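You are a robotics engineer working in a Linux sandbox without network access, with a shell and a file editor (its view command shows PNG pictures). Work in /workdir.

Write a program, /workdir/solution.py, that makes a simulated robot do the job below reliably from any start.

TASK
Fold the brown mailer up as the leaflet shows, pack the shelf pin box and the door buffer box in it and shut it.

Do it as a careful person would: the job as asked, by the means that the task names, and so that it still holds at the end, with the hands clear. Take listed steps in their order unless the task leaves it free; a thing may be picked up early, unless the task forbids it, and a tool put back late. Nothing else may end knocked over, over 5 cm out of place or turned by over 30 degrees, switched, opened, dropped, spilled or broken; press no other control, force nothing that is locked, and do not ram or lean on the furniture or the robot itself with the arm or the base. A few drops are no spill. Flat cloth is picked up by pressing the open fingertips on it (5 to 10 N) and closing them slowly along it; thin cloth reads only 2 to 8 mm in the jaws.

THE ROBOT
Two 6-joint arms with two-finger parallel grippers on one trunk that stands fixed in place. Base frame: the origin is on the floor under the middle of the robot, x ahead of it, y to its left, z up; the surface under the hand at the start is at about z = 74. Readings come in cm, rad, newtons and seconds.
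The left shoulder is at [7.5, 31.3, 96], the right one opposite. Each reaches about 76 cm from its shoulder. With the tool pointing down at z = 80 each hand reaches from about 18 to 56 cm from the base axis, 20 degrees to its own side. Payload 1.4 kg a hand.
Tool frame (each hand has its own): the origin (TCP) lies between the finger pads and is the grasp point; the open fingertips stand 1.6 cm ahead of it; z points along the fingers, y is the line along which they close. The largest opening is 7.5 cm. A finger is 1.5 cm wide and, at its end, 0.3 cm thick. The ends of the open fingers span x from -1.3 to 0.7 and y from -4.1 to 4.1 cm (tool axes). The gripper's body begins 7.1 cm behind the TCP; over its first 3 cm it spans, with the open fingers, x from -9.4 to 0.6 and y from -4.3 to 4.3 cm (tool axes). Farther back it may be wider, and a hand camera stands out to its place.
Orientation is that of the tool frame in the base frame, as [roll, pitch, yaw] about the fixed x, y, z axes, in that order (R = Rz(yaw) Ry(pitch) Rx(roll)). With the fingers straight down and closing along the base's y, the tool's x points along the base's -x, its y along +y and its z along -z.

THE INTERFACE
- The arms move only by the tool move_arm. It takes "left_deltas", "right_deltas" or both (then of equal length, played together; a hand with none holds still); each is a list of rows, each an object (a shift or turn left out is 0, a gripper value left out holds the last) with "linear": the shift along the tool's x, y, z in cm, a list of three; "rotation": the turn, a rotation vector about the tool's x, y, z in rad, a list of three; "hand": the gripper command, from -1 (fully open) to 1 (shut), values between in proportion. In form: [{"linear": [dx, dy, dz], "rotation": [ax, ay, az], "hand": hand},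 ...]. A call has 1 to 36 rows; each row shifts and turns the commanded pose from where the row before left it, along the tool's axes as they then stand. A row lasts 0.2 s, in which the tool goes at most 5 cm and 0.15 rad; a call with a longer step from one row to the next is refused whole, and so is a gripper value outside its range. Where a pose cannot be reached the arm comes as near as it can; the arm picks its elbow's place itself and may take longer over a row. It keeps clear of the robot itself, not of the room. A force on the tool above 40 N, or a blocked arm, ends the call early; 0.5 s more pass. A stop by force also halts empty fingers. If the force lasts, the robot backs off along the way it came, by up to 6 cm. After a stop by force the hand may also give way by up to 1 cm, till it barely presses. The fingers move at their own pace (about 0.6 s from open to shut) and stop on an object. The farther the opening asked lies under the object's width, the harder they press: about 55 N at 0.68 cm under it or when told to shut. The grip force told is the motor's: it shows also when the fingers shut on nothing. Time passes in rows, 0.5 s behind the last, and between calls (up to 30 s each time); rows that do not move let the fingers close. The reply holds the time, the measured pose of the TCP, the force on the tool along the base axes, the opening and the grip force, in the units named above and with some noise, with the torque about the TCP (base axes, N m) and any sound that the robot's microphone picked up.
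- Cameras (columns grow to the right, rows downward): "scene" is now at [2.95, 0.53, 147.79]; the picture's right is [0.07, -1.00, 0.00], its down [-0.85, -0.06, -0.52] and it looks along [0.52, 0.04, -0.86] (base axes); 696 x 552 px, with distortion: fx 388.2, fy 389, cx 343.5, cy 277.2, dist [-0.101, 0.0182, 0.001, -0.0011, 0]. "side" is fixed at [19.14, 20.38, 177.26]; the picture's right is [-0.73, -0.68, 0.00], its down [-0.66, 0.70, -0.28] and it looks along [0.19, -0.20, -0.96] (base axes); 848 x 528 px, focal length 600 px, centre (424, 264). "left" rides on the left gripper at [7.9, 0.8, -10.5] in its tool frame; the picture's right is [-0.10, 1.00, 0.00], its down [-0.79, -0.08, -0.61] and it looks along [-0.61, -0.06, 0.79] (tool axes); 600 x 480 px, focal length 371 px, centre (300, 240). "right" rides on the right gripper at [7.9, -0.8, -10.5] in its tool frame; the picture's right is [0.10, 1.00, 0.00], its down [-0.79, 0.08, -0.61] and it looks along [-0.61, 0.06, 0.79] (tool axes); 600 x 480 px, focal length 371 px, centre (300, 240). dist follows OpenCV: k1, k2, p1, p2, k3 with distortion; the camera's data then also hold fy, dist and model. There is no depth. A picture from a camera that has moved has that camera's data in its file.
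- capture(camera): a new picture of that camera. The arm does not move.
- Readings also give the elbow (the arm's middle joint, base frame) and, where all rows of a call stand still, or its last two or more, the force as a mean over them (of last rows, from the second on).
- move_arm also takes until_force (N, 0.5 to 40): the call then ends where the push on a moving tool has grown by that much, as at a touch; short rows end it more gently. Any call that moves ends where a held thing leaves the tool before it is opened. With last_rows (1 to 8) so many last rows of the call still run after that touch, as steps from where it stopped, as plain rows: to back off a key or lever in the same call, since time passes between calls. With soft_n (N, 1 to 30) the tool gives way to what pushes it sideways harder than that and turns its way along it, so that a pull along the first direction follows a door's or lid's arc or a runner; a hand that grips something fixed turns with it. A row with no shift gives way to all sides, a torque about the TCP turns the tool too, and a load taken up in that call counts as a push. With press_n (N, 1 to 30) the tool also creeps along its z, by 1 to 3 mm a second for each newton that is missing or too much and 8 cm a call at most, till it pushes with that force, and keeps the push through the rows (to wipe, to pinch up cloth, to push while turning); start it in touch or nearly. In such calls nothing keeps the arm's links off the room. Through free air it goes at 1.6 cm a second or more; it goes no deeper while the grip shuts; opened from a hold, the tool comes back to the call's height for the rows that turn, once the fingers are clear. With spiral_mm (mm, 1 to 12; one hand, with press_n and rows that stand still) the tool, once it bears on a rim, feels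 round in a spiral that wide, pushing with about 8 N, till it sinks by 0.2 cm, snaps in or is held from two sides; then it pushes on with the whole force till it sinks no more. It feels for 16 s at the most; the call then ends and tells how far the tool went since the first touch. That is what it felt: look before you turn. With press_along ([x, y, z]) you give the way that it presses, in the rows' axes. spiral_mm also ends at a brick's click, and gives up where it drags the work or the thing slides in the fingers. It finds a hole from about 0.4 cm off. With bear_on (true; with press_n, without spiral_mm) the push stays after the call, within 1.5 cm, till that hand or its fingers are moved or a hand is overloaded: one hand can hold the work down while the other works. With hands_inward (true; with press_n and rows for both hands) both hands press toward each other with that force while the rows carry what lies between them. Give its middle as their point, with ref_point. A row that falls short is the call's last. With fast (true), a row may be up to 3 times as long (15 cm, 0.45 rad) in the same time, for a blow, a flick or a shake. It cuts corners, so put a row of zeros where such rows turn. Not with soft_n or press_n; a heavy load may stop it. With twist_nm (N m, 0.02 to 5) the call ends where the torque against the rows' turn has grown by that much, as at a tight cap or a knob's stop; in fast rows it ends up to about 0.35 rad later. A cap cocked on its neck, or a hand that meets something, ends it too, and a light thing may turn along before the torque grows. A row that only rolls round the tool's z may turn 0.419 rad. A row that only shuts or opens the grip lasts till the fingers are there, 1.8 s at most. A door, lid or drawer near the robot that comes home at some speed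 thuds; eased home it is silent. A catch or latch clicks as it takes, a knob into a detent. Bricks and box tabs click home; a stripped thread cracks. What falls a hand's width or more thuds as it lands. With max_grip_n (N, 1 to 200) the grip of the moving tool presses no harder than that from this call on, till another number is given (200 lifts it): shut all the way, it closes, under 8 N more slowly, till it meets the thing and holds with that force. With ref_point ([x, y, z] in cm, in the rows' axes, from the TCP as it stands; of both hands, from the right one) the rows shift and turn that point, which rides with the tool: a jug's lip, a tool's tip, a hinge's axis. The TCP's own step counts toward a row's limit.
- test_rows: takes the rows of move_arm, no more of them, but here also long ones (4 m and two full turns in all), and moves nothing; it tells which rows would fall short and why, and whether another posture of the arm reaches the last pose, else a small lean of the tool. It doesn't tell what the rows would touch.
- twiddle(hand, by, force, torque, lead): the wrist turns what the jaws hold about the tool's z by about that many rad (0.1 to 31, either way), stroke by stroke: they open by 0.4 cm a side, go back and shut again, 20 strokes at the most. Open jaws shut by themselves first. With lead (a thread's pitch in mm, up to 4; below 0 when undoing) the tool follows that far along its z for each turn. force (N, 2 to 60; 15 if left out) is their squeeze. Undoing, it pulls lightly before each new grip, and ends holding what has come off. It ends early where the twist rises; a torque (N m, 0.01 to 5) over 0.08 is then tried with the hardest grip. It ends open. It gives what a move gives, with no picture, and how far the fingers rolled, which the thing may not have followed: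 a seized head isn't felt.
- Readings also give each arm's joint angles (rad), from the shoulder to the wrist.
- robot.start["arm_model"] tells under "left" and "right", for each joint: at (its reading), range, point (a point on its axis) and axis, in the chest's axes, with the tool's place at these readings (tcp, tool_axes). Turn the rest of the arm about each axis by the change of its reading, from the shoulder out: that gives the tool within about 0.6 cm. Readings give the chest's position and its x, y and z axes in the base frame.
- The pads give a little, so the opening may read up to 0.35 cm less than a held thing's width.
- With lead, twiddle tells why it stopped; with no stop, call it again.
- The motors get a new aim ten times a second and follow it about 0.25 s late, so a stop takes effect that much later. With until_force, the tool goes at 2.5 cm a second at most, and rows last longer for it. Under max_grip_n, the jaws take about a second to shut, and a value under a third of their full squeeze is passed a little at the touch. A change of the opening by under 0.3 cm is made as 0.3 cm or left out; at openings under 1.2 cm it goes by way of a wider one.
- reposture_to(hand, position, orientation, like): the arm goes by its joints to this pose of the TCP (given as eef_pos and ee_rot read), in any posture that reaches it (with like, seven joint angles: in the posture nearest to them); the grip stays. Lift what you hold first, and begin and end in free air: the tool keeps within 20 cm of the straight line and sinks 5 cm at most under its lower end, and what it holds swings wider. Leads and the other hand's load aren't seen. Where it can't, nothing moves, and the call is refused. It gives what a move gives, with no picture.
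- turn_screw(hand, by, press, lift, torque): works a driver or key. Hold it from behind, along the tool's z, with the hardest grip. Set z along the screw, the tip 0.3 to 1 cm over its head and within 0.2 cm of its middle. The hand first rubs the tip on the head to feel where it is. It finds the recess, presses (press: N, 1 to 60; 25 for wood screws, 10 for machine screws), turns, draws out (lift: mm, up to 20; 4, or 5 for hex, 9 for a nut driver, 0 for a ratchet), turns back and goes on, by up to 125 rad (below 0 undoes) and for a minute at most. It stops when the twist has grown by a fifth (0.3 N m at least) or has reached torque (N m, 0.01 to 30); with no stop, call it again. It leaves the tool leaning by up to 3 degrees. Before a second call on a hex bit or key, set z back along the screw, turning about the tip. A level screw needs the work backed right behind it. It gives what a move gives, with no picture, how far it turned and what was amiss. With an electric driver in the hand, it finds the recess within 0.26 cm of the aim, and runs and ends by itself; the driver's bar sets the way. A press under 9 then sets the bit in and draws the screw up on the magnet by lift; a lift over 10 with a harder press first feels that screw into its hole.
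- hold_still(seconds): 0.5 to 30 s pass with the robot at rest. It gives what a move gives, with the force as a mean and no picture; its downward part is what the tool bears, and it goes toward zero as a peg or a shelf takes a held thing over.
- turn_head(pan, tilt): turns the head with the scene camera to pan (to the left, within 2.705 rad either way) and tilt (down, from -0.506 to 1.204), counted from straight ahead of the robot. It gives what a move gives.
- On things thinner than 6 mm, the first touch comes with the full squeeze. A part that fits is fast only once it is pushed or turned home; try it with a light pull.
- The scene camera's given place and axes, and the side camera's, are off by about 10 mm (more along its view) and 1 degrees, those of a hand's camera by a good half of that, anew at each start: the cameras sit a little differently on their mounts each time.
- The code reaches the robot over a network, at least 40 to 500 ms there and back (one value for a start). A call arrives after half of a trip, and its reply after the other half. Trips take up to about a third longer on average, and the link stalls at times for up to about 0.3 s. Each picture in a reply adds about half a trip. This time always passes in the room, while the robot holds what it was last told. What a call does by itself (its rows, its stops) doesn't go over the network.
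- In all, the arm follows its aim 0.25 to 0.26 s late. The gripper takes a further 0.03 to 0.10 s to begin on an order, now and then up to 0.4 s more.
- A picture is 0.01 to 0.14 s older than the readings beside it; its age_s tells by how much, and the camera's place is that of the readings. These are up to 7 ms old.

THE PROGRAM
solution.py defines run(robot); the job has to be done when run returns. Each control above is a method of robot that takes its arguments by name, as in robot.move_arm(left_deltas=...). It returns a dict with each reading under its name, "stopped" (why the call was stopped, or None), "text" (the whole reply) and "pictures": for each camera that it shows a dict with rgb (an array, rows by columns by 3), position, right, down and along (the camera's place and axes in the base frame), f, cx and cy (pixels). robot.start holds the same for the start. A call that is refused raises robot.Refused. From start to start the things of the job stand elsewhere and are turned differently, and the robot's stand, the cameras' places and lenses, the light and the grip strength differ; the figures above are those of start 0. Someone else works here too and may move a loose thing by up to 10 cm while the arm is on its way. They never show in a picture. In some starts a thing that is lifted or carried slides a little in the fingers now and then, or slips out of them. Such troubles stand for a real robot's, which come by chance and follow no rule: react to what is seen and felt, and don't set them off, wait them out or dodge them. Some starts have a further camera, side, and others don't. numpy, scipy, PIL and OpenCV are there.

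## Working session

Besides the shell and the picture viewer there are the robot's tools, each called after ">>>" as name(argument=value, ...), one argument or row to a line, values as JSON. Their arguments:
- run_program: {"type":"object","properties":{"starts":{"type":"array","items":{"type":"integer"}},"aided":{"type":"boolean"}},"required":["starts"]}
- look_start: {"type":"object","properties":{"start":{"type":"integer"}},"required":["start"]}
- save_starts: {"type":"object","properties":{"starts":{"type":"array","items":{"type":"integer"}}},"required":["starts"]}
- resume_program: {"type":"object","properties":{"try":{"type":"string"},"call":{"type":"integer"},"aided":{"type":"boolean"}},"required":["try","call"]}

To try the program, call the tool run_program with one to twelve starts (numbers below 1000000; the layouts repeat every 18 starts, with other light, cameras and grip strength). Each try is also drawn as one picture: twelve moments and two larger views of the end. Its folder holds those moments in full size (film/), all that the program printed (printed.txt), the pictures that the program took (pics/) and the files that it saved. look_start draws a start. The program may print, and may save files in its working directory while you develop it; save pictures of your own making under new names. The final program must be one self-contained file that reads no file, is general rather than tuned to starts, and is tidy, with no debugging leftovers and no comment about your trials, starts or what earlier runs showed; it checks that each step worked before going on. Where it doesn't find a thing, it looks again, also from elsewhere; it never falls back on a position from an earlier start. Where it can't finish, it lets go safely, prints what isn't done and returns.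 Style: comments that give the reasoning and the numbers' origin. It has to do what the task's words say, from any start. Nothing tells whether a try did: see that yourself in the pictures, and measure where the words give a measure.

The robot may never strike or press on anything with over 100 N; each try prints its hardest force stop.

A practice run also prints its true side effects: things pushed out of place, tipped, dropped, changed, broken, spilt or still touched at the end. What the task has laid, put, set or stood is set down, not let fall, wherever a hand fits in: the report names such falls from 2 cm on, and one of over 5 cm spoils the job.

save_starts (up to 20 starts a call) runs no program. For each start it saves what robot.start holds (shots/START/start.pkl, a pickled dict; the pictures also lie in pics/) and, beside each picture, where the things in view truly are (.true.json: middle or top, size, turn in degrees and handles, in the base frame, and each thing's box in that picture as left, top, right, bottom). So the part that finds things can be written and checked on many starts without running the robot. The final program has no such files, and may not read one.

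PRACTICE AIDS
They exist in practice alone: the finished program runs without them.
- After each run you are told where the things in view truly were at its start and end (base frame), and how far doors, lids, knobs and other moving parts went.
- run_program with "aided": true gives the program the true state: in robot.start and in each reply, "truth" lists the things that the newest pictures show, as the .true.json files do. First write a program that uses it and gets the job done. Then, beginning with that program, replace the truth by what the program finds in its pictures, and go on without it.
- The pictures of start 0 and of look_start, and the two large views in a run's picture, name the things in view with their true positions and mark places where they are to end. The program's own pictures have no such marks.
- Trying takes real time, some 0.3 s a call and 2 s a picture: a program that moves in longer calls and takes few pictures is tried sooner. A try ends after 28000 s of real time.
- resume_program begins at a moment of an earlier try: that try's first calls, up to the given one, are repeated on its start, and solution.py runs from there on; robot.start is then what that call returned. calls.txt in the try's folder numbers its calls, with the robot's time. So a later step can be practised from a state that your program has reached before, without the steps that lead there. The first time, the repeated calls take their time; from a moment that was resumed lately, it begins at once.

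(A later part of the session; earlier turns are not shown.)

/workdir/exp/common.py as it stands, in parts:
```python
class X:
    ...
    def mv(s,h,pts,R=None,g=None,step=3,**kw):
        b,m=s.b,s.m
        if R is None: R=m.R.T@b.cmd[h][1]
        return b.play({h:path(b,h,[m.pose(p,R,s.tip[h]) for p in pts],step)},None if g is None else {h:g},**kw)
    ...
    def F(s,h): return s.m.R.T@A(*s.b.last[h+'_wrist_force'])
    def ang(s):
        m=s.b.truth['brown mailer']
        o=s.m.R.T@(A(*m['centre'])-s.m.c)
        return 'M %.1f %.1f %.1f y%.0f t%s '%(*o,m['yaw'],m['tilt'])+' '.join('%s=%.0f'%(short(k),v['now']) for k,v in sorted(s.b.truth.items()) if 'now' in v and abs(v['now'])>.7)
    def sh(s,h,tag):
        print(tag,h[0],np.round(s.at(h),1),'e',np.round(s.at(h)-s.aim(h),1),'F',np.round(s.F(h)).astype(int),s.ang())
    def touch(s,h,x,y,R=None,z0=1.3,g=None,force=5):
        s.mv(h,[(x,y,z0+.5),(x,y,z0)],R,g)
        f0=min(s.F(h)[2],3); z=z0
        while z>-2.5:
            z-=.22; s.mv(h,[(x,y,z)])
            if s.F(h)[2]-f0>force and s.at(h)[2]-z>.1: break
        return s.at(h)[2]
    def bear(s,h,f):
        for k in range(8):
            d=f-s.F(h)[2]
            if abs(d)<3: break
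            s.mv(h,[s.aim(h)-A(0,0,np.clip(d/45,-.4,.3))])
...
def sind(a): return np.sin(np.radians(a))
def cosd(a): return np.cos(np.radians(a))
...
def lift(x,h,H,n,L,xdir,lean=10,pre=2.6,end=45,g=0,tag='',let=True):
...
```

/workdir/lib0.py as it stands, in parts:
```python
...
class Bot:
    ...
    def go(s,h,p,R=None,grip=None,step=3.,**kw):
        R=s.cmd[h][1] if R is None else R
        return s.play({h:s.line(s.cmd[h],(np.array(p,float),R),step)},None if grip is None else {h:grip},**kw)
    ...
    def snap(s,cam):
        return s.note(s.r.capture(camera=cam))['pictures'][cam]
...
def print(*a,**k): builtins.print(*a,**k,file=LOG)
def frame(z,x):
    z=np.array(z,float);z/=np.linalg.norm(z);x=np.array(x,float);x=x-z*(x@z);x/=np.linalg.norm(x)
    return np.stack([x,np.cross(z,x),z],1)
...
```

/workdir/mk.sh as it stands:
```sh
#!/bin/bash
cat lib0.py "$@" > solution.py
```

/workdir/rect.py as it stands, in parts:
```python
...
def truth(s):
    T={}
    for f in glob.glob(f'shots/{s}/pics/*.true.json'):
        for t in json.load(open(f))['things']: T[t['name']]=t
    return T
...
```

```bash
cd /workdir; ls; cat lib0.py; cat exp/common.py; cat exp/e10.py
```

```text
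exp
kin.py
last.sh
lib0.py
mk.sh
mont.py
pics
rect.py
runs
shots
solution.py
start0
t1.py
t2.py
tab.py
v
import numpy as np, cv2, pickle, time
from scipy.spatial.transform import Rotation as Rot
np.set_printoptions(precision=2, suppress=True, linewidth=160)
def rv(v): return Rot.from_rotvec(v).as_matrix()
def logR(R): return Rot.from_matrix(R).as_rotvec()
def Rz(d): return rv([0,0,np.radians(d)])
def Ry(d): return rv([0,np.radians(d),0])
def Rx(d): return rv([np.radians(d),0,0])
DOWN=np.diag([-1.,1,-1])
A=lambda *a: np.array(a,float)
class Bot:
    def __init__(s,robot):
        s.r=robot; s.last=robot.start; s.cmd={}; s.grip={}
        s.truth={}
        s.note(robot.start)
        for h in ('left','right'):
            s.cmd[h]=s.pose(h); s.grip[h]=1-2*s.last[h+'_finger_gap']/7.5
    def note(s,rep):
        if 'left_eef_pos' in rep: s.last=rep
        for t in rep.get('truth',[]) or []: s.truth[t['name'].replace('brown mailer ','')]=t
        return rep
    def pose(s,h):
        return np.array(s.last[h+'_eef_pos'],float), Rot.from_euler('xyz',s.last[h+'_ee_rot']).as_matrix()
    def rows(s,h,poses,grips=None):
        p,R=s.cmd[h]; out=[]
        for i,(q,Q) in enumerate(poses):
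            r={'linear':(R.T@(q-p)).tolist(),'rotation':logR(R.T@Q).tolist()}
            if grips is not None and grips[i] is not None: r['hand']=float(np.clip(grips[i],-1,1))
            out.append(r); p,R=q,Q
        return out
    def line(s,a,b,step=3.,turn=.13,n=None):
        w=logR(a[1].T@b[1])
        n=n or max(1,int(np.ceil(max(np.linalg.norm(b[0]-a[0])/step,np.linalg.norm(w)/turn))))
        return [(a[0]+(b[0]-a[0])*k/n,a[1]@rv(w*k/n)) for k in range(1,n+1)]
    def play(s,paths,grip=None,**kw):
        n=max(len(p) for p in paths.values())
        paths={h:p+[p[-1]]*(n-len(p)) for h,p in paths.items()}
        for i in range(0,n,36):
            args={}
            for h,p in paths.items():
                seg=p[i:i+36]
                g=None if not grip or h not in grip else [grip[h]]*len(seg)
                args[h+'_deltas']=s.rows(h,seg,g)
                s.cmd[h]=seg[-1]
            rep=s.note(s.r.move_arm(**args,**kw))
            extra=[l for l in rep['text'].split('\n') if not l.startswith(('clock','left_','right_','chest','head pan','left joints','right joints','truth','stops so far'))]
            if extra: print('   TEXT',extra)
            for h in paths:
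                if h+' hand out of reach' in rep['text'] or rep['stopped']:
                    print('   resync',h,s.pose(h)[0]-s.cmd[h][0]); s.cmd[h]=s.pose(h)
            if rep['stopped']:
                break
        return rep
    def go(s,h,p,R=None,grip=None,step=3.,**kw):
        R=s.cmd[h][1] if R is None else R
        return s.play({h:s.line(s.cmd[h],(np.array(p,float),R),step)},None if grip is None else {h:grip},**kw)
    def show(s,h,tag=''):
        p,R=s.pose(h);c,C=s.cmd[h]
        print(tag,h,'t%.1f'%s.last['clock'],'p',p,'err',p-c,'rerr',np.degrees(logR(R@C.T)),'F',np.array(s.last[h+'_wrist_force']),'gap',s.last[h+'_finger_gap'],'q',np.array(s.last[h+'_joint angles']))
    def snap(s,cam):
        return s.note(s.r.capture(camera=cam))['pictures'][cam]
    def angles(s,tag=''):
        m=s.truth.get('brown mailer',{})
        print(tag,'M',m.get('centre'),m.get('yaw'),m.get('tilt'),{''.join(w[0] for w in k.split())+k[-2:]:v['now'] for k,v in s.truth.items() if 'now' in v and abs(v['now'])>.5})
LOG=open('log.txt','w',buffering=1)
import builtins
def print(*a,**k): builtins.print(*a,**k,file=LOG)
def frame(z,x):
    z=np.array(z,float);z/=np.linalg.norm(z);x=np.array(x,float);x=x-z*(x@z);x/=np.linalg.norm(x)
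    return np.stack([x,np.cross(z,x),z],1)
TIP=A(0,0,1.6)
class M:
    def __init__(s,b):
        m=b.truth['brown mailer']; s.c=A(m['centre'][0],m['centre'][1],74.0); s.R=Rz(m['yaw'])
    def P(s,*p): return s.c+s.R@A(*p)
    def pose(s,p,R,tip=TIP):
        R=s.R@R
        return s.P(*p)-R@tip,R
    def loc(s,b,h,tip=TIP):
        p,R=b.pose(h); return s.R.T@(p+R@tip-s.c)
def path(b,h,poses,step=3.,turn=.13):
    out=[];a=b.cmd[h]
    for q in poses:
        out+=b.line(a,q,step,turn);a=q
    return out
class X:
    def __init__(s,robot):
        s.b=Bot(robot); s.m=M(s.b); s.tip={'left':TIP,'right':TIP}; s.r=robot
    def mv(s,h,pts,R=None,g=None,step=3,**kw):
        b,m=s.b,s.m
        if R is None: R=m.R.T@b.cmd[h][1]
        return b.play({h:path(b,h,[m.pose(p,R,s.tip[h]) for p in pts],step)},None if g is None else {h:g},**kw)
    def mvp(s,h,poses,g=None,step=3,**kw):
        b,m=s.b,s.m
        return b.play({h:path(b,h,[m.pose(p,R,s.tip[h]) for p,R in poses],step)},None if g is None else {h:g},**kw)
    def at(s,h): return s.m.loc(s.b,h,s.tip[h])
    def aim(s,h):
        c,C=s.b.cmd[h]; return s.m.R.T@(c+C@s.tip[h]-s.m.c)
    def F(s,h): return s.m.R.T@A(*s.b.last[h+'_wrist_force'])
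    def ang(s):
        m=s.b.truth['brown mailer']
        o=s.m.R.T@(A(*m['centre'])-s.m.c)
        return 'M %.1f %.1f %.1f y%.0f t%s '%(*o,m['yaw'],m['tilt'])+' '.join('%s=%.0f'%(short(k),v['now']) for k,v in sorted(s.b.truth.items()) if 'now' in v and abs(v['now'])>.7)
    def sh(s,h,tag):
        print(tag,h[0],np.round(s.at(h),1),'e',np.round(s.at(h)-s.aim(h),1),'F',np.round(s.F(h)).astype(int),s.ang())
    def touch(s,h,x,y,R=None,z0=1.3,g=None,force=5):
        s.mv(h,[(x,y,z0+.5),(x,y,z0)],R,g)
        f0=min(s.F(h)[2],3); z=z0
        while z>-2.5:
            z-=.22; s.mv(h,[(x,y,z)])
            if s.F(h)[2]-f0>force and s.at(h)[2]-z>.1: break
        return s.at(h)[2]
    def bear(s,h,f):
        for k in range(8):
            d=f-s.F(h)[2]
            if abs(d)<3: break
            s.mv(h,[s.aim(h)-A(0,0,np.clip(d/45,-.4,.3))])
def short(k):
    return {'lid':'lid','tuck flap':'tuck'}.get(k,''.join(w[0] for w in k.split()))
def gap(g): return 1-2*g/7.5
def sind(a): return np.sin(np.radians(a))
def cosd(a): return np.cos(np.radians(a))
Z=A(0,0,1)

def swing(x,h,H,n,L,end,xdir,lean=8,pre=2.2,r1=None,verbose=True,g=0):
    H=A(*H);n=A(*n)
    R=frame(-n*sind(lean)-Z*cosd(lean),xdir)
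    x.tip[h]=TIP+(A(0,.3,0) if g==0 else A(0,-g/2,0))*np.sign(-(R[:,1]@n))
    p=H+n*(L+1.0)
    x.mv(h,[(p[0],p[1],max(x.aim(h)[2],9)),],R,gap(g))
    z=x.touch(h,p[0],p[1])
    x.mv(h,[H+n*(L+1-(1+pre)*k/6)+Z*(z+.02*k) for k in range(1,7)]+[H+n*(L-pre)+Z*(z+.1*k) for k in range(2,7)])
    if verbose: x.sh(h,'pushed')
    r1=r1 or L-1.5
    prev=5
    for a in [15,35,60]+[end]:
        pts=[]
        for t in np.linspace(prev,a,8)[1:]:
            r=np.interp(t,[15,60],[L-pre,r1]); pts.append(H+n*r*cosd(t)+Z*(z+r*sind(t)))
        x.mv(h,pts); prev=a
        if verbose or a==end: x.sh(h,'a%d'%a)
    return z,r1

def prelift(x,h,H,n,L,xdir,lean=8,pre=2.6,top=2.0,g=0,tag=''):
    H=A(*H);n=A(*n)
    R=frame(-n*sind(lean)-Z*cosd(lean),xdir)
    x.tip[h]=TIP+(A(0,.3,0) if g==0 else A(0,-g/2,0))*np.sign(-(R[:,1]@n))
    p=H+n*(L+.8)
    x.mv(h,[(p[0],p[1],max(x.aim(h)[2],5)),],R,gap(g))
    z=x.touch(h,p[0],p[1]); f=x.F(h)[2]
    x.mv(h,[H+n*(L+.8-(.8+pre)*k/8)+Z*(z-.1) for k in range(1,9)]+[H+n*(L-pre)+Z*(z+k) for k in np.arange(-.1,.5,.03)])
    r=lambda: (x.at(h)-H)@n
    s='%s z%.2f f%.0f | edge %.1f h%.2f F%.0f,%.0f'%(tag,z,f,r()-L,x.at(h)[2]-z,x.F(h)@n,x.F(h)[2])
    x.mv(h,[H+n*(L-pre)+Z*(z+k) for k in np.arange(.6,top+.31,.15)])
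    s+=' | up %.1f h%.2f %s'%(r()-L,x.at(h)[2]-z,x.ang()[22:])
    zz=x.at(h)[2]; r0=r()
    x.mv(h,[H+n*(L-pre+(r0+1-L+pre)*k/12)+Z*(z+top+.3-.5*k/12) for k in range(1,13)])
    print(s,'| free',x.ang()[22:])
    return z

def lift(x,h,H,n,L,xdir,lean=10,pre=2.6,end=45,g=0,tag='',let=True):
    H=A(*H);n=A(*n)
    R=frame(-n*sind(lean)-Z*cosd(lean),xdir)
    x.tip[h]=TIP+(A(0,.3,0) if g==0 else A(0,-g/2,0))*np.sign(-(R[:,1]@n))
    p=H+n*(L+.8)
    x.mv(h,[(p[0],p[1],max(x.aim(h)[2],5)),],R,gap(g))
    z=x.touch(h,p[0],p[1]); f=x.F(h)[2]
    x.mv(h,[H+n*(L+.8-(.8+pre)*k/8)+Z*(z-.1) for k in range(1,9)]+[H+n*(L-pre)+Z*(z+k) for k in np.arange(-.1,.3,.03)])
    for k in range(6):
        if x.F(h)[2]<0 or x.at(h)[2]>z+.4: break
        x.mv(h,[x.aim(h)+Z*.025*j for j in range(1,7)])
    e=(x.at(h)-H)@n-L; H=H+n*e+Z*(z+.1); pre+=e
    s='%s z%.2f f%.0f | edge %.1f F%.0f,%.0f'%(tag,z,f,e,x.F(h)@n,x.F(h)[2])
    arc=lambda a: H+n*L*cosd(a)+Z*L*sind(a)
    a0=np.degrees((x.aim(h)[2]-H[2]-.1)/L)
    x.mv(h,[arc(a)-n*pre*np.interp(a,[15,50],[1,.4])+Z*.15 for a in np.linspace(a0,end,22)])
    s+=' | up %s %s'%(np.round(x.at(h)-arc(end),1),x.ang()[22:])
    if let:
        p=x.aim(h); q=arc(end)+n*2.5-Z*1.0
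        x.mv(h,[q],step=.3)
    print(s,'| free',x.ang()[22:])
    return z,e
def run(robot):
    x=X(robot); b=x.b
    x.mv('right',[(25,0,20)]); x.mv('left',[(-25,0,20)]); b.snap('scene');b.snap('side')
    RL=frame([.7,.1,-1],[-1,0,0]); h='right'
    x.mv('left',[(-9,2,10)],RL,1); z=x.touch('left',-9,2); x.bear('left',25); x.sh('left','hold')
    x0=7;L=6.3
    z,e=lift(x,h,(x0,-6.65,0),(0,-1,0),L,(1,0,0),lean=7,tag='front',end=48)
    H=A(x0,-6.65-e,z+.15);n=A(0,-1,0);d=1.4
    def P(a): return H+(n*L*cosd(a)+Z*(L*sind(a)-d) if a<90 else n*(L-d)*cosd(a)+Z*(L-d)*sind(a))
    def arc(a0,a1): x.mv(h,[P(a) for a in np.linspace(a0,a1,int(abs(a1-a0)/4)+2)])
    if b.truth['front wall']['now']<8: return
    x.mv(h,[P(17)+n*1.5,P(17)],step=.6)
    a0=17
    for a in (50,70,90,110,130,150,165,172):
        arc(a0,a); x.sh(h,'to %d'%a); a0=a
    b.snap('side')
    arc(172,70); x.sh(h,'back')
    arc(70,172); x.sh(h,'again'); robot.hold_still(seconds=15); arc(172,70); x.sh(h,'back')
    x.mv(h,[P(70)+Z*8]); robot.hold_still(seconds=15);b.snap('side'); x.mv(h,[P(70)+Z*8]); x.sh(h,'end')
```

View /workdir/start0/pics/000_scene.png

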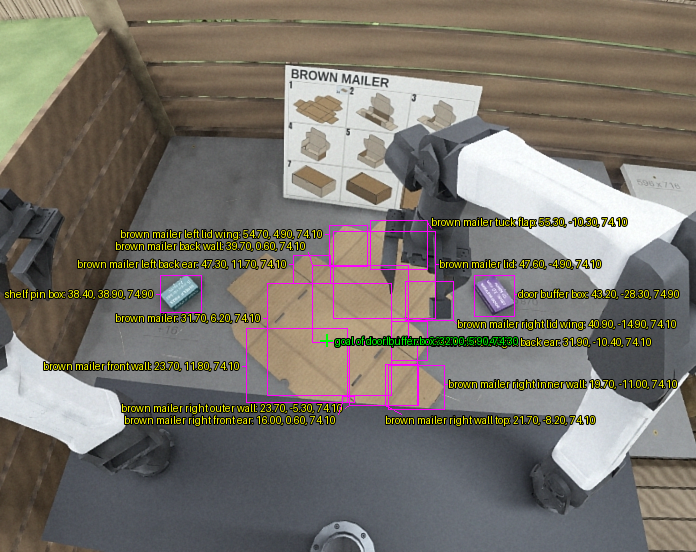

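View /workdir/start0/pics/000_side.png

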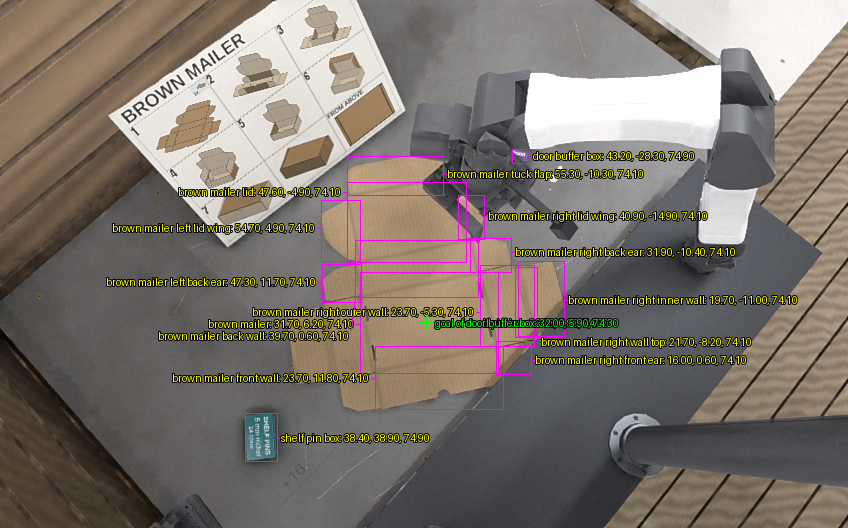

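```bash
cd /workdir; ls exp; cat exp/e9.py; cat kin.py; cat tab.py; python3 tab.py 2>&1 | head -40; ls runs | tail -5
```

```text
common.py
e1.py
e10.py
e2.py
e3.py
e4.py
e5.py
e6.py
e7.py
e8.py
e9.py
def run(robot):
    x=X(robot); b=x.b
    x.mv('right',[(25,0,20)]); x.mv('left',[(-25,0,20)]); b.snap('scene');b.snap('side')
    RL=frame([.5,.1,-1],[-1,0,0]); h='right'
    x.mv('left',[(-8,-2,10)],RL,1); z=x.touch('left',-8,-2); x.bear('left',20); x.sh('left','hold')
    R=frame((-sind(35),0,-cosd(35)),(0,-1,0))
    z,e=lift(x,h,(10.5,9.6,0),(1,0,0),6.0,(0,-1,0),tag='ear',end=50)
    def arc(H,y,r,a0,a1): x.mv(h,[(H+e+r*cosd(a),y,z+.2+r*sind(a)) for a in np.linspace(a0,a1,14)])
    if b.truth['right back ear']['now']>8:
        x.mv(h,[(17.5,9.6,z+.5)],R); r=4.8
        x.mv(h,[(10.5+e+r,9.6,z+.5)],step=.4); x.sh(h,'under')
        a0=5
        for a in (50,70,90,110,130,150):
            arc(10.5,9.6,r,a0,a); s=x.ang()[22:]
            a0=max(5,a-95)
            arc(10.5,9.6,r,a,a0); print(a,s,'->',x.ang()[22:])
        robot.hold_still(seconds=20); x.mv('right',[(18,9.8,3),(18,9.8,12)]); x.sh('right','20 s');b.snap('side')
    x.mv(h,[(22,-1,12)])
    z,e=lift(x,h,(10.8,-2,0),(1,0,0),13.1,(0,-1,0),tag='side',end=20,let=False)
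    b.snap('right')
    p=x.aim(h)
    x.mvp(h,[(p+A(-.5,0,.5),frame((-sind(50),0,-cosd(50)),(0,-1,0)))],step=.3); x.sh(h,'leaned')
    b.snap('right')
    r=10.5;a0=20
    for a in (40,60,75):
        arc(10.8,-2,r,a0,a); x.sh(h,'to %d'%a); a0=a
    b.snap('side')
    arc(10.8,-2,r,a0,10); x.sh(h,'back')
import numpy as np, pickle
from scipy.spatial.transform import Rotation as Rot
def rv(v):
    a=np.sqrt(v[0]*v[0]+v[1]*v[1]+v[2]*v[2])
    if a<1e-12: return np.eye(3)
    x,y,z=v/a;K=np.array([[0,-z,y],[z,0,-x],[-y,x,0]])
    return np.eye(3)+np.sin(a)*K+(1-np.cos(a))*K@K
def logR(R): return Rot.from_matrix(R).as_rotvec()
J=[0,1,3,4,5,6]
class Chain:
    def __init__(s,m,chest=np.array([0,0,96.])):
        s.q0=np.array(m['at'])[J];s.pt=np.array(m['point'])[J]+chest;s.ax=np.array(m['axis'])[J]
        s.ax/=np.linalg.norm(s.ax,axis=1)[:,None]
        s.rng=np.array(m['range'])[J];s.p=np.array(m['tcp'])+chest;s.R=np.array(m['tool_axes']).T
    def fk(s,q):
        R=np.eye(3);t=np.zeros(3);P=[];W=[]
        for i in range(6):
            p=R@s.pt[i]+t;w=R@s.ax[i];P.append(p);W.append(w)
            Q=rv(w*(q[i]-s.q0[i]));R=Q@R;t=Q@(t-p)+p
        return R@s.p+t,R@s.R,np.array(P),np.array(W)
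    def ik(s,p,R,q=None):
        q=s.q0.copy() if q is None else q.copy()
        for it in range(60):
            a,B,P,W=s.fk(q)
            e=np.r_[p-a,20*logR(R@B.T)]
            if np.abs(e).max()<.01: break
            Jm=np.r_[np.cross(W,a-P).T,20*W.T]
            dq=np.linalg.solve(Jm.T@Jm+.5*np.eye(6),Jm.T@e);dq*=min(1,.4/np.abs(dq).max())
            q=np.clip(q+dq,s.rng[:,0],s.rng[:,1])
        return q,np.linalg.norm(e)
import json,glob,pickle,numpy as np
for s in range(18):
    T={}
    for f in glob.glob(f'shots/{s}/pics/*.true.json'):
        for t in json.load(open(f))['things']: T[t['name']]=t
    d=pickle.load(open(f'shots/{s}/start.pkl','rb'))
    m=T['brown mailer']
    print(s,m['centre'],m['size'],m['yaw'], [ (n[:5],T[n]['centre'],T[n]['size'],T[n]['yaw']) for n in ('shelf pin box','door buffer box') if n in T], 'side' in d['pictures'], [n for n in T if 'mailer' not in n and 'box' not in n], np.round(d['pictures']['scene']['position'],0))
    if s in (3,12):
        a=np.radians(m['yaw']);R=np.array([[np.cos(a),-np.sin(a),0],[np.sin(a),np.cos(a),0],[0,0,1]]);c=np.array(m['centre'])
        for n,t in sorted(T.items()):
            if 'pivot' in t:
                print('   ',n,np.round((t['centre']-c)@R,2),'piv',np.round((t['pivot']-c)@R,2),'ax',np.round(np.array(t['axis'])@R,1),[np.round((h-c)@R,2) for h in t.get('handles',[])],t['now'],t['shut_open'])
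0 [31.7, 6.2, 74.1] [21.6, 13.3, 0.3] -125.0 [('shelf', [38.4, 38.9, 74.9], [7.0, 4.5, 1.9], 140.0), ('door ', [43.2, -28.3, 74.9], [7.5, 5.0, 1.8], 30.0)] True [] [  3.   1. 148.]
1 [28.6, 3.6, 74.1] [21.6, 13.3, 0.3] -65.0 [('shelf', [39.4, 36.8, 74.9], [7.0, 4.5, 1.9], -160.0), ('door ', [43.1, -24.3, 74.9], [7.5, 5.0, 1.8], 171.0)] True [] [  2.   1. 147.]
2 [31.2, -2.2, 74.1] [21.6, 13.3, 0.3] -110.0 [('shelf', [52.4, 49.0, 74.9], [7.0, 4.5, 1.9], -168.0), ('door ', [55.1, -27.5, 74.9], [7.5, 5.0, 1.8], -85.0)] True [] [  2.   1. 147.]
3 [44.5, 13.1, 74.1] [21.6, 13.3, 0.3] -78.0 [('shelf', [53.0, 47.8, 74.9], [7.0, 4.5, 1.9], 116.0), ('door ', [44.9, -29.7, 74.9], [7.5, 5.0, 1.8], -117.0)] True [] [  3.   0. 148.]
    brown mailer back wall [-0.04  9.92  0.  ] piv [0.   6.75 0.  ] ax [1. 0. 0.] [] -0.0 [90.0, 0.0]
    brown mailer front wall [-0.02 -9.71  0.  ] piv [ 0.02 -6.65  0.  ] ax [-1. -0.  0.] [] 0.0 [90.0, 0.0]
    brown mailer left back ear [-13.47   9.71   0.  ] piv [-10.47   9.89   0.  ] ax [-0.  1.  0.] [array([-15.91,   9.31,   0.  ])] 0.0 [90.0, 0.0]
    brown mailer left front ear [-13.49  -9.6    0.  ] piv [-10.47  -9.84   0.  ] ax [-0.  1.  0.] [array([-15.96,  -9.18,   0.  ])] -0.0 [90.0, 0.0]
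    brown mailer left inner wall [-20.95   0.06   0.  ] piv [-17.79  -0.     0.  ] ax [-0.  1.  0.] [array([-2.32e+01,  2.00e-02,  0.00e+00])] 0.0 [90.0, 0.0]
    brown mailer left outer wall [-1.4e+01  1.0e-02  0.0e+00] piv [-10.83   0.05   0.  ] ax [-0.  1.  0.] [] 0.0 [90.0, 0.0]
    brown mailer left wall top [-17.47   0.03   0.  ] piv [-17.16   0.07   0.  ] ax [-0.  1.  0.] [] 0.0 [90.0, 0.0]
    brown mailer right back ear [13.51  9.7   0.  ] piv [10.49  9.94  0.  ] ax [ 0. -1.  0.] [array([15.98,  9.28,  0.  ])] 0.0 [90.0, 0.0]
    brown mailer right front ear [13.5  -9.62  0.  ] piv [10.49 -9.8   0.  ] ax [ 0. -1.  0.] [array([15.93, -9.21,  0.  ])] -0.0 [90.0, 0.0]
    brown mailer right inner wall [20.97  0.04  0.  ] piv [17.81  0.1   0.  ] ax [ 0. -1.  0.] [array([23.22,  0.07,  0.  ])] 0.0 [90.0, 0.0]
    brown mailer right outer wall [14.02  0.09  0.  ] piv [10.85  0.05  0.  ] ax [ 0. -1.  0.] [] 0.0 [90.0, 0.0]
    brown mailer right wall top [17.5   0.06  0.  ] piv [17.08  0.05  0.  ] ax [ 0. -1.  0.] [] 0.0 [90.0, 0.0]
4 [30.3, -1.3, 74.1] [21.6, 13.3, 0.3] -91.0 [('shelf', [39.8, 30.0, 74.9], [7.0, 4.5, 1.9], -76.0), ('door ', [21.1, -36.4, 74.9], [7.5, 5.0, 1.8], 23.0)] True [] [  2.  -0. 147.]
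5 [35.8, 5.3, 74.1] [21.6, 13.3, 0.3] -87.0 [('shelf', [39.7, 41.1, 74.9], [7.0, 4.5, 1.9], -25.0), ('door ', [41.5, -30.8, 74.9], [7.5, 5.0, 1.8], -19.0)] True [] [  2.   1. 147.]
6 [43.3, -4.9, 74.1] [21.6, 13.3, 0.3] 108.0 [('shelf', [27.4, 28.9, 74.9], [7.0, 4.5, 1.9], 1.0), ('door ', [62.9, -28.6, 74.9], [7.5, 5.0, 1.8], -90.0)] True [] [  3.   2. 148.]
7 [27.5, -1.4, 74.1] [21.6, 13.3, 0.3] -115.0 [('shelf', [29.2, 27.7, 74.9], [7.0, 4.5, 1.9], -56.0), ('door ', [51.0, -36.2, 74.9], [7.5, 5.0, 1.8], -132.0)] True [] [  2.   0. 147.]
8 [41.6, 3.1, 74.1] [21.6, 13.3, 0.3] -67.0 [('shelf', [49.6, 35.2, 74.9], [7.0, 4.5, 1.9], 164.0), ('door ', [35.9, -30.4, 74.9], [7.5, 5.0, 1.8], 176.0)] True [] [  3.   0. 147.]
9 [26.9, 11.8, 74.1] [21.6, 13.3, 0.3] -107.0 [('shelf', [42.6, 38.3, 74.9], [7.0, 4.5, 1.9], 132.0), ('door ', [53.5, -11.9, 74.9], [7.5, 5.0, 1.8], -132.0)] True [] [  2.   1. 147.]
10 [42.7, 14.4, 74.1] [21.6, 13.3, 0.3] -114.0 [('shelf', [60.9, 42.1, 74.9], [7.0, 4.5, 1.9], 161.0), ('door ', [36.4, -20.1, 74.9], [7.5, 5.0, 1.8], 111.0)] True [] [  3.   1. 148.]
11 [33.2, -1.3, 74.1] [21.6, 13.3, 0.3] -87.0 [('shelf', [29.4, 31.2, 74.9], [7.0, 4.5, 1.9], 13.0), ('door ', [28.2, -37.7, 74.9], [7.5, 5.0, 1.8], 40.0)] True [] [  2.  -1. 147.]
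12 [35.7, -10.3, 74.1] [21.6, 13.3, 0.3] -105.0 [('shelf', [51.7, 14.7, 74.9], [7.0, 4.5, 1.9], 178.0), ('door ', [43.6, -47.1, 74.9], [7.5, 5.0, 1.8], 145.0)] True [] [  3.  -2. 148.]
    brown mailer back wall [-0.04  9.82  0.  ] piv [-0.01  6.62  0.  ] ax [ 1. -0.  0.] [] -0.0 [90.0, 0.0]
    brown mailer front wall [ 0.04 -9.82  0.  ] piv [ 0.01 -6.62  0.  ] ax [-1.  0.  0.] [] 0.0 [90.0, 0.0]
    brown mailer left front ear [-13.44  -9.71   0.  ] piv [-10.48  -9.95   0.  ] ax [0. 1. 0.] [array([-15.93,  -9.34,   0.  ])] -0.0 [90.0, 0.0]
    brown mailer left inner wall [-2.091e+01 -1.000e-02  0.000e+00] piv [-1.78e+01 -1.00e-02  0.00e+00] ax [0. 1. 0.] [array([-23.29,  -0.03,   0.  ])] 0.0 [90.0, 0.0]
    brown mailer left outer wall [-13.97  -0.02   0.  ] piv [-1.087e+01 -1.000e-02  0.000e+00] ax [0. 1. 0.] [] 0.0 [90.0, 0.0]
    brown mailer lid [-0.04 19.45  0.  ] piv [-0.05 12.93  0.  ] ax [ 1. -0.  0.] [] -0.0 [90.0, 0.0]
    brown mailer right back ear [13.44  9.71  0.  ] piv [10.48  9.95  0.  ] ax [-0. -1.  0.] [array([15.93,  9.34,  0.  ])] 0.0 [90.0, 0.0]
    brown mailer right front ear [13.46 -9.65  0.  ] piv [10.5  -9.82  0.  ] ax [-0. -1.  0.] [array([15.95, -9.29,  0.  ])] -0.0 [90.0, 0.0]
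    brown mailer right inner wall [2.091e+01 1.000e-02 0.000e+00] piv [1.78e+01 1.00e-02 0.00e+00] ax [-0. -1.  0.] [array([23.19,  0.  ,  0.  ])] 0.0 [90.0, 0.0]
    brown mailer right lid wing [12.02 19.68  0.  ] piv [ 9.65 19.25  0.  ] ax [-0. -1.  0.] [array([14.22, 21.1 ,  0.  ])] 0.0 [90.0, 0.0]
    brown mailer right outer wall [13.97  0.02  0.  ] piv [ 1.077e+01 -1.000e-02  0.000e+00] ax [-0. -1.  0.] [] 0.0 [90.0, 0.0]
    brown mailer right wall top [17.49  0.03  0.  ] piv [17.08  0.02  0.  ] ax [-0. -1.  0.] [] 0.0 [90.0, 0.0]
13 [24.9, 1.6, 74.1] [21.6, 13.3, 0.3] -78.0 [('shelf', [59.4, 39.4, 74.9], [7.0, 4.5, 1.9], 70.0), ('door ', [47.2, -44.2, 74.9], [7.5, 5.0, 1.8], 169.0)] True [] [  3.  -0. 148.]
14 [44.7, -1.2, 74.1] [21.6, 13.3, 0.3] -120.0 [('shelf', [39.1, 25.2, 74.9], [7.0, 4.5, 1.9], -150.0), ('door ', [52.2, -43.8, 74.9], [7.5, 5.0, 1.8], -13.0)] True [] [  3.  -1. 148.]
15 [25.6, -3.6, 74.1] [21.6, 13.3, 0.3] -101.0 [('shelf', [40.7, 26.9, 74.9], [7.0, 4.5, 1.9], 158.0), ('door ', [54.3, -32.7, 74.9], [7.5, 5.0, 1.8], 11.0)] True [] [  2.  -1. 147.]
010_start11
011_start11
012_start11
013_start3
013_start8
```

```bash
cd /workdir; cat > exp/e11.py <<'E'
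def run(robot):
    x=X(robot); b=x.b
    b.go('right',(30,-35,100)); b.go('left',(30,35,100)); b.snap('scene');b.snap('side')
    RL=frame([.6,.3,-1],[-1,0,0]); h='right'
    x.mv('left',[(-3,6,12)],RL,1); z=x.touch('left',-3,6); x.bear('left',25); x.sh('left','hold')
    R=frame((-sind(25),.2,-cosd(25)),(0,-1,0))
    for k in range(2):
        z,e=lift(x,h,(10.5,9.6,0),(1,0,0),6.0,(0,-1,0),tag='ear',end=50)
        if b.truth['right back ear']['now']>8: break
    else: return
    E=lambda: b.truth['right back ear']['now']
    r=4.8
    def arc(a0,a1,n=14,r=r): x.mv(h,[(10.5+e+r*cosd(a),9.6,z+.2+r*sind(a)) for a in np.linspace(a0,a1,n)])
    x.mv(h,[(17.5,9.6,z+.5)],R)
    x.mv(h,[(10.5+e+r,9.6,z+.5)],step=.4)
    s='F:';a0=5
    for a in (15,30,60,90):
        arc(a0,a,6);a0=a;F=x.F(h);s+=' %.0f(%.0f,%.0f)'%(E(),F[0],F[2])
    arc(90,20); s+=' rest %.0f | '%E();a0=20
    for a in (60,90,120,150,170,178):
        arc(a0,a,6);a0=a;F=x.F(h);s+=' %.0f(%.0f,%.0f)'%(E(),F[0],F[2])
    arc(178,60); s+=' rest %.0f'%E(); print(s)
    x.mv(h,[(13,9.6,9),(8,9.6,9),(8,9.6,z+4.6)],frame((0,.2,-1),(0,-1,0)))
    s='back:'
    for a in (60,30,5):
        arc(115,a); s+=' %.0f'%E(); arc(a,115); s+='->%.0f'%E()
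    print(s,x.ang())
E
./mk.sh exp/common.py exp/e11.py
```

```text
(no output)
```

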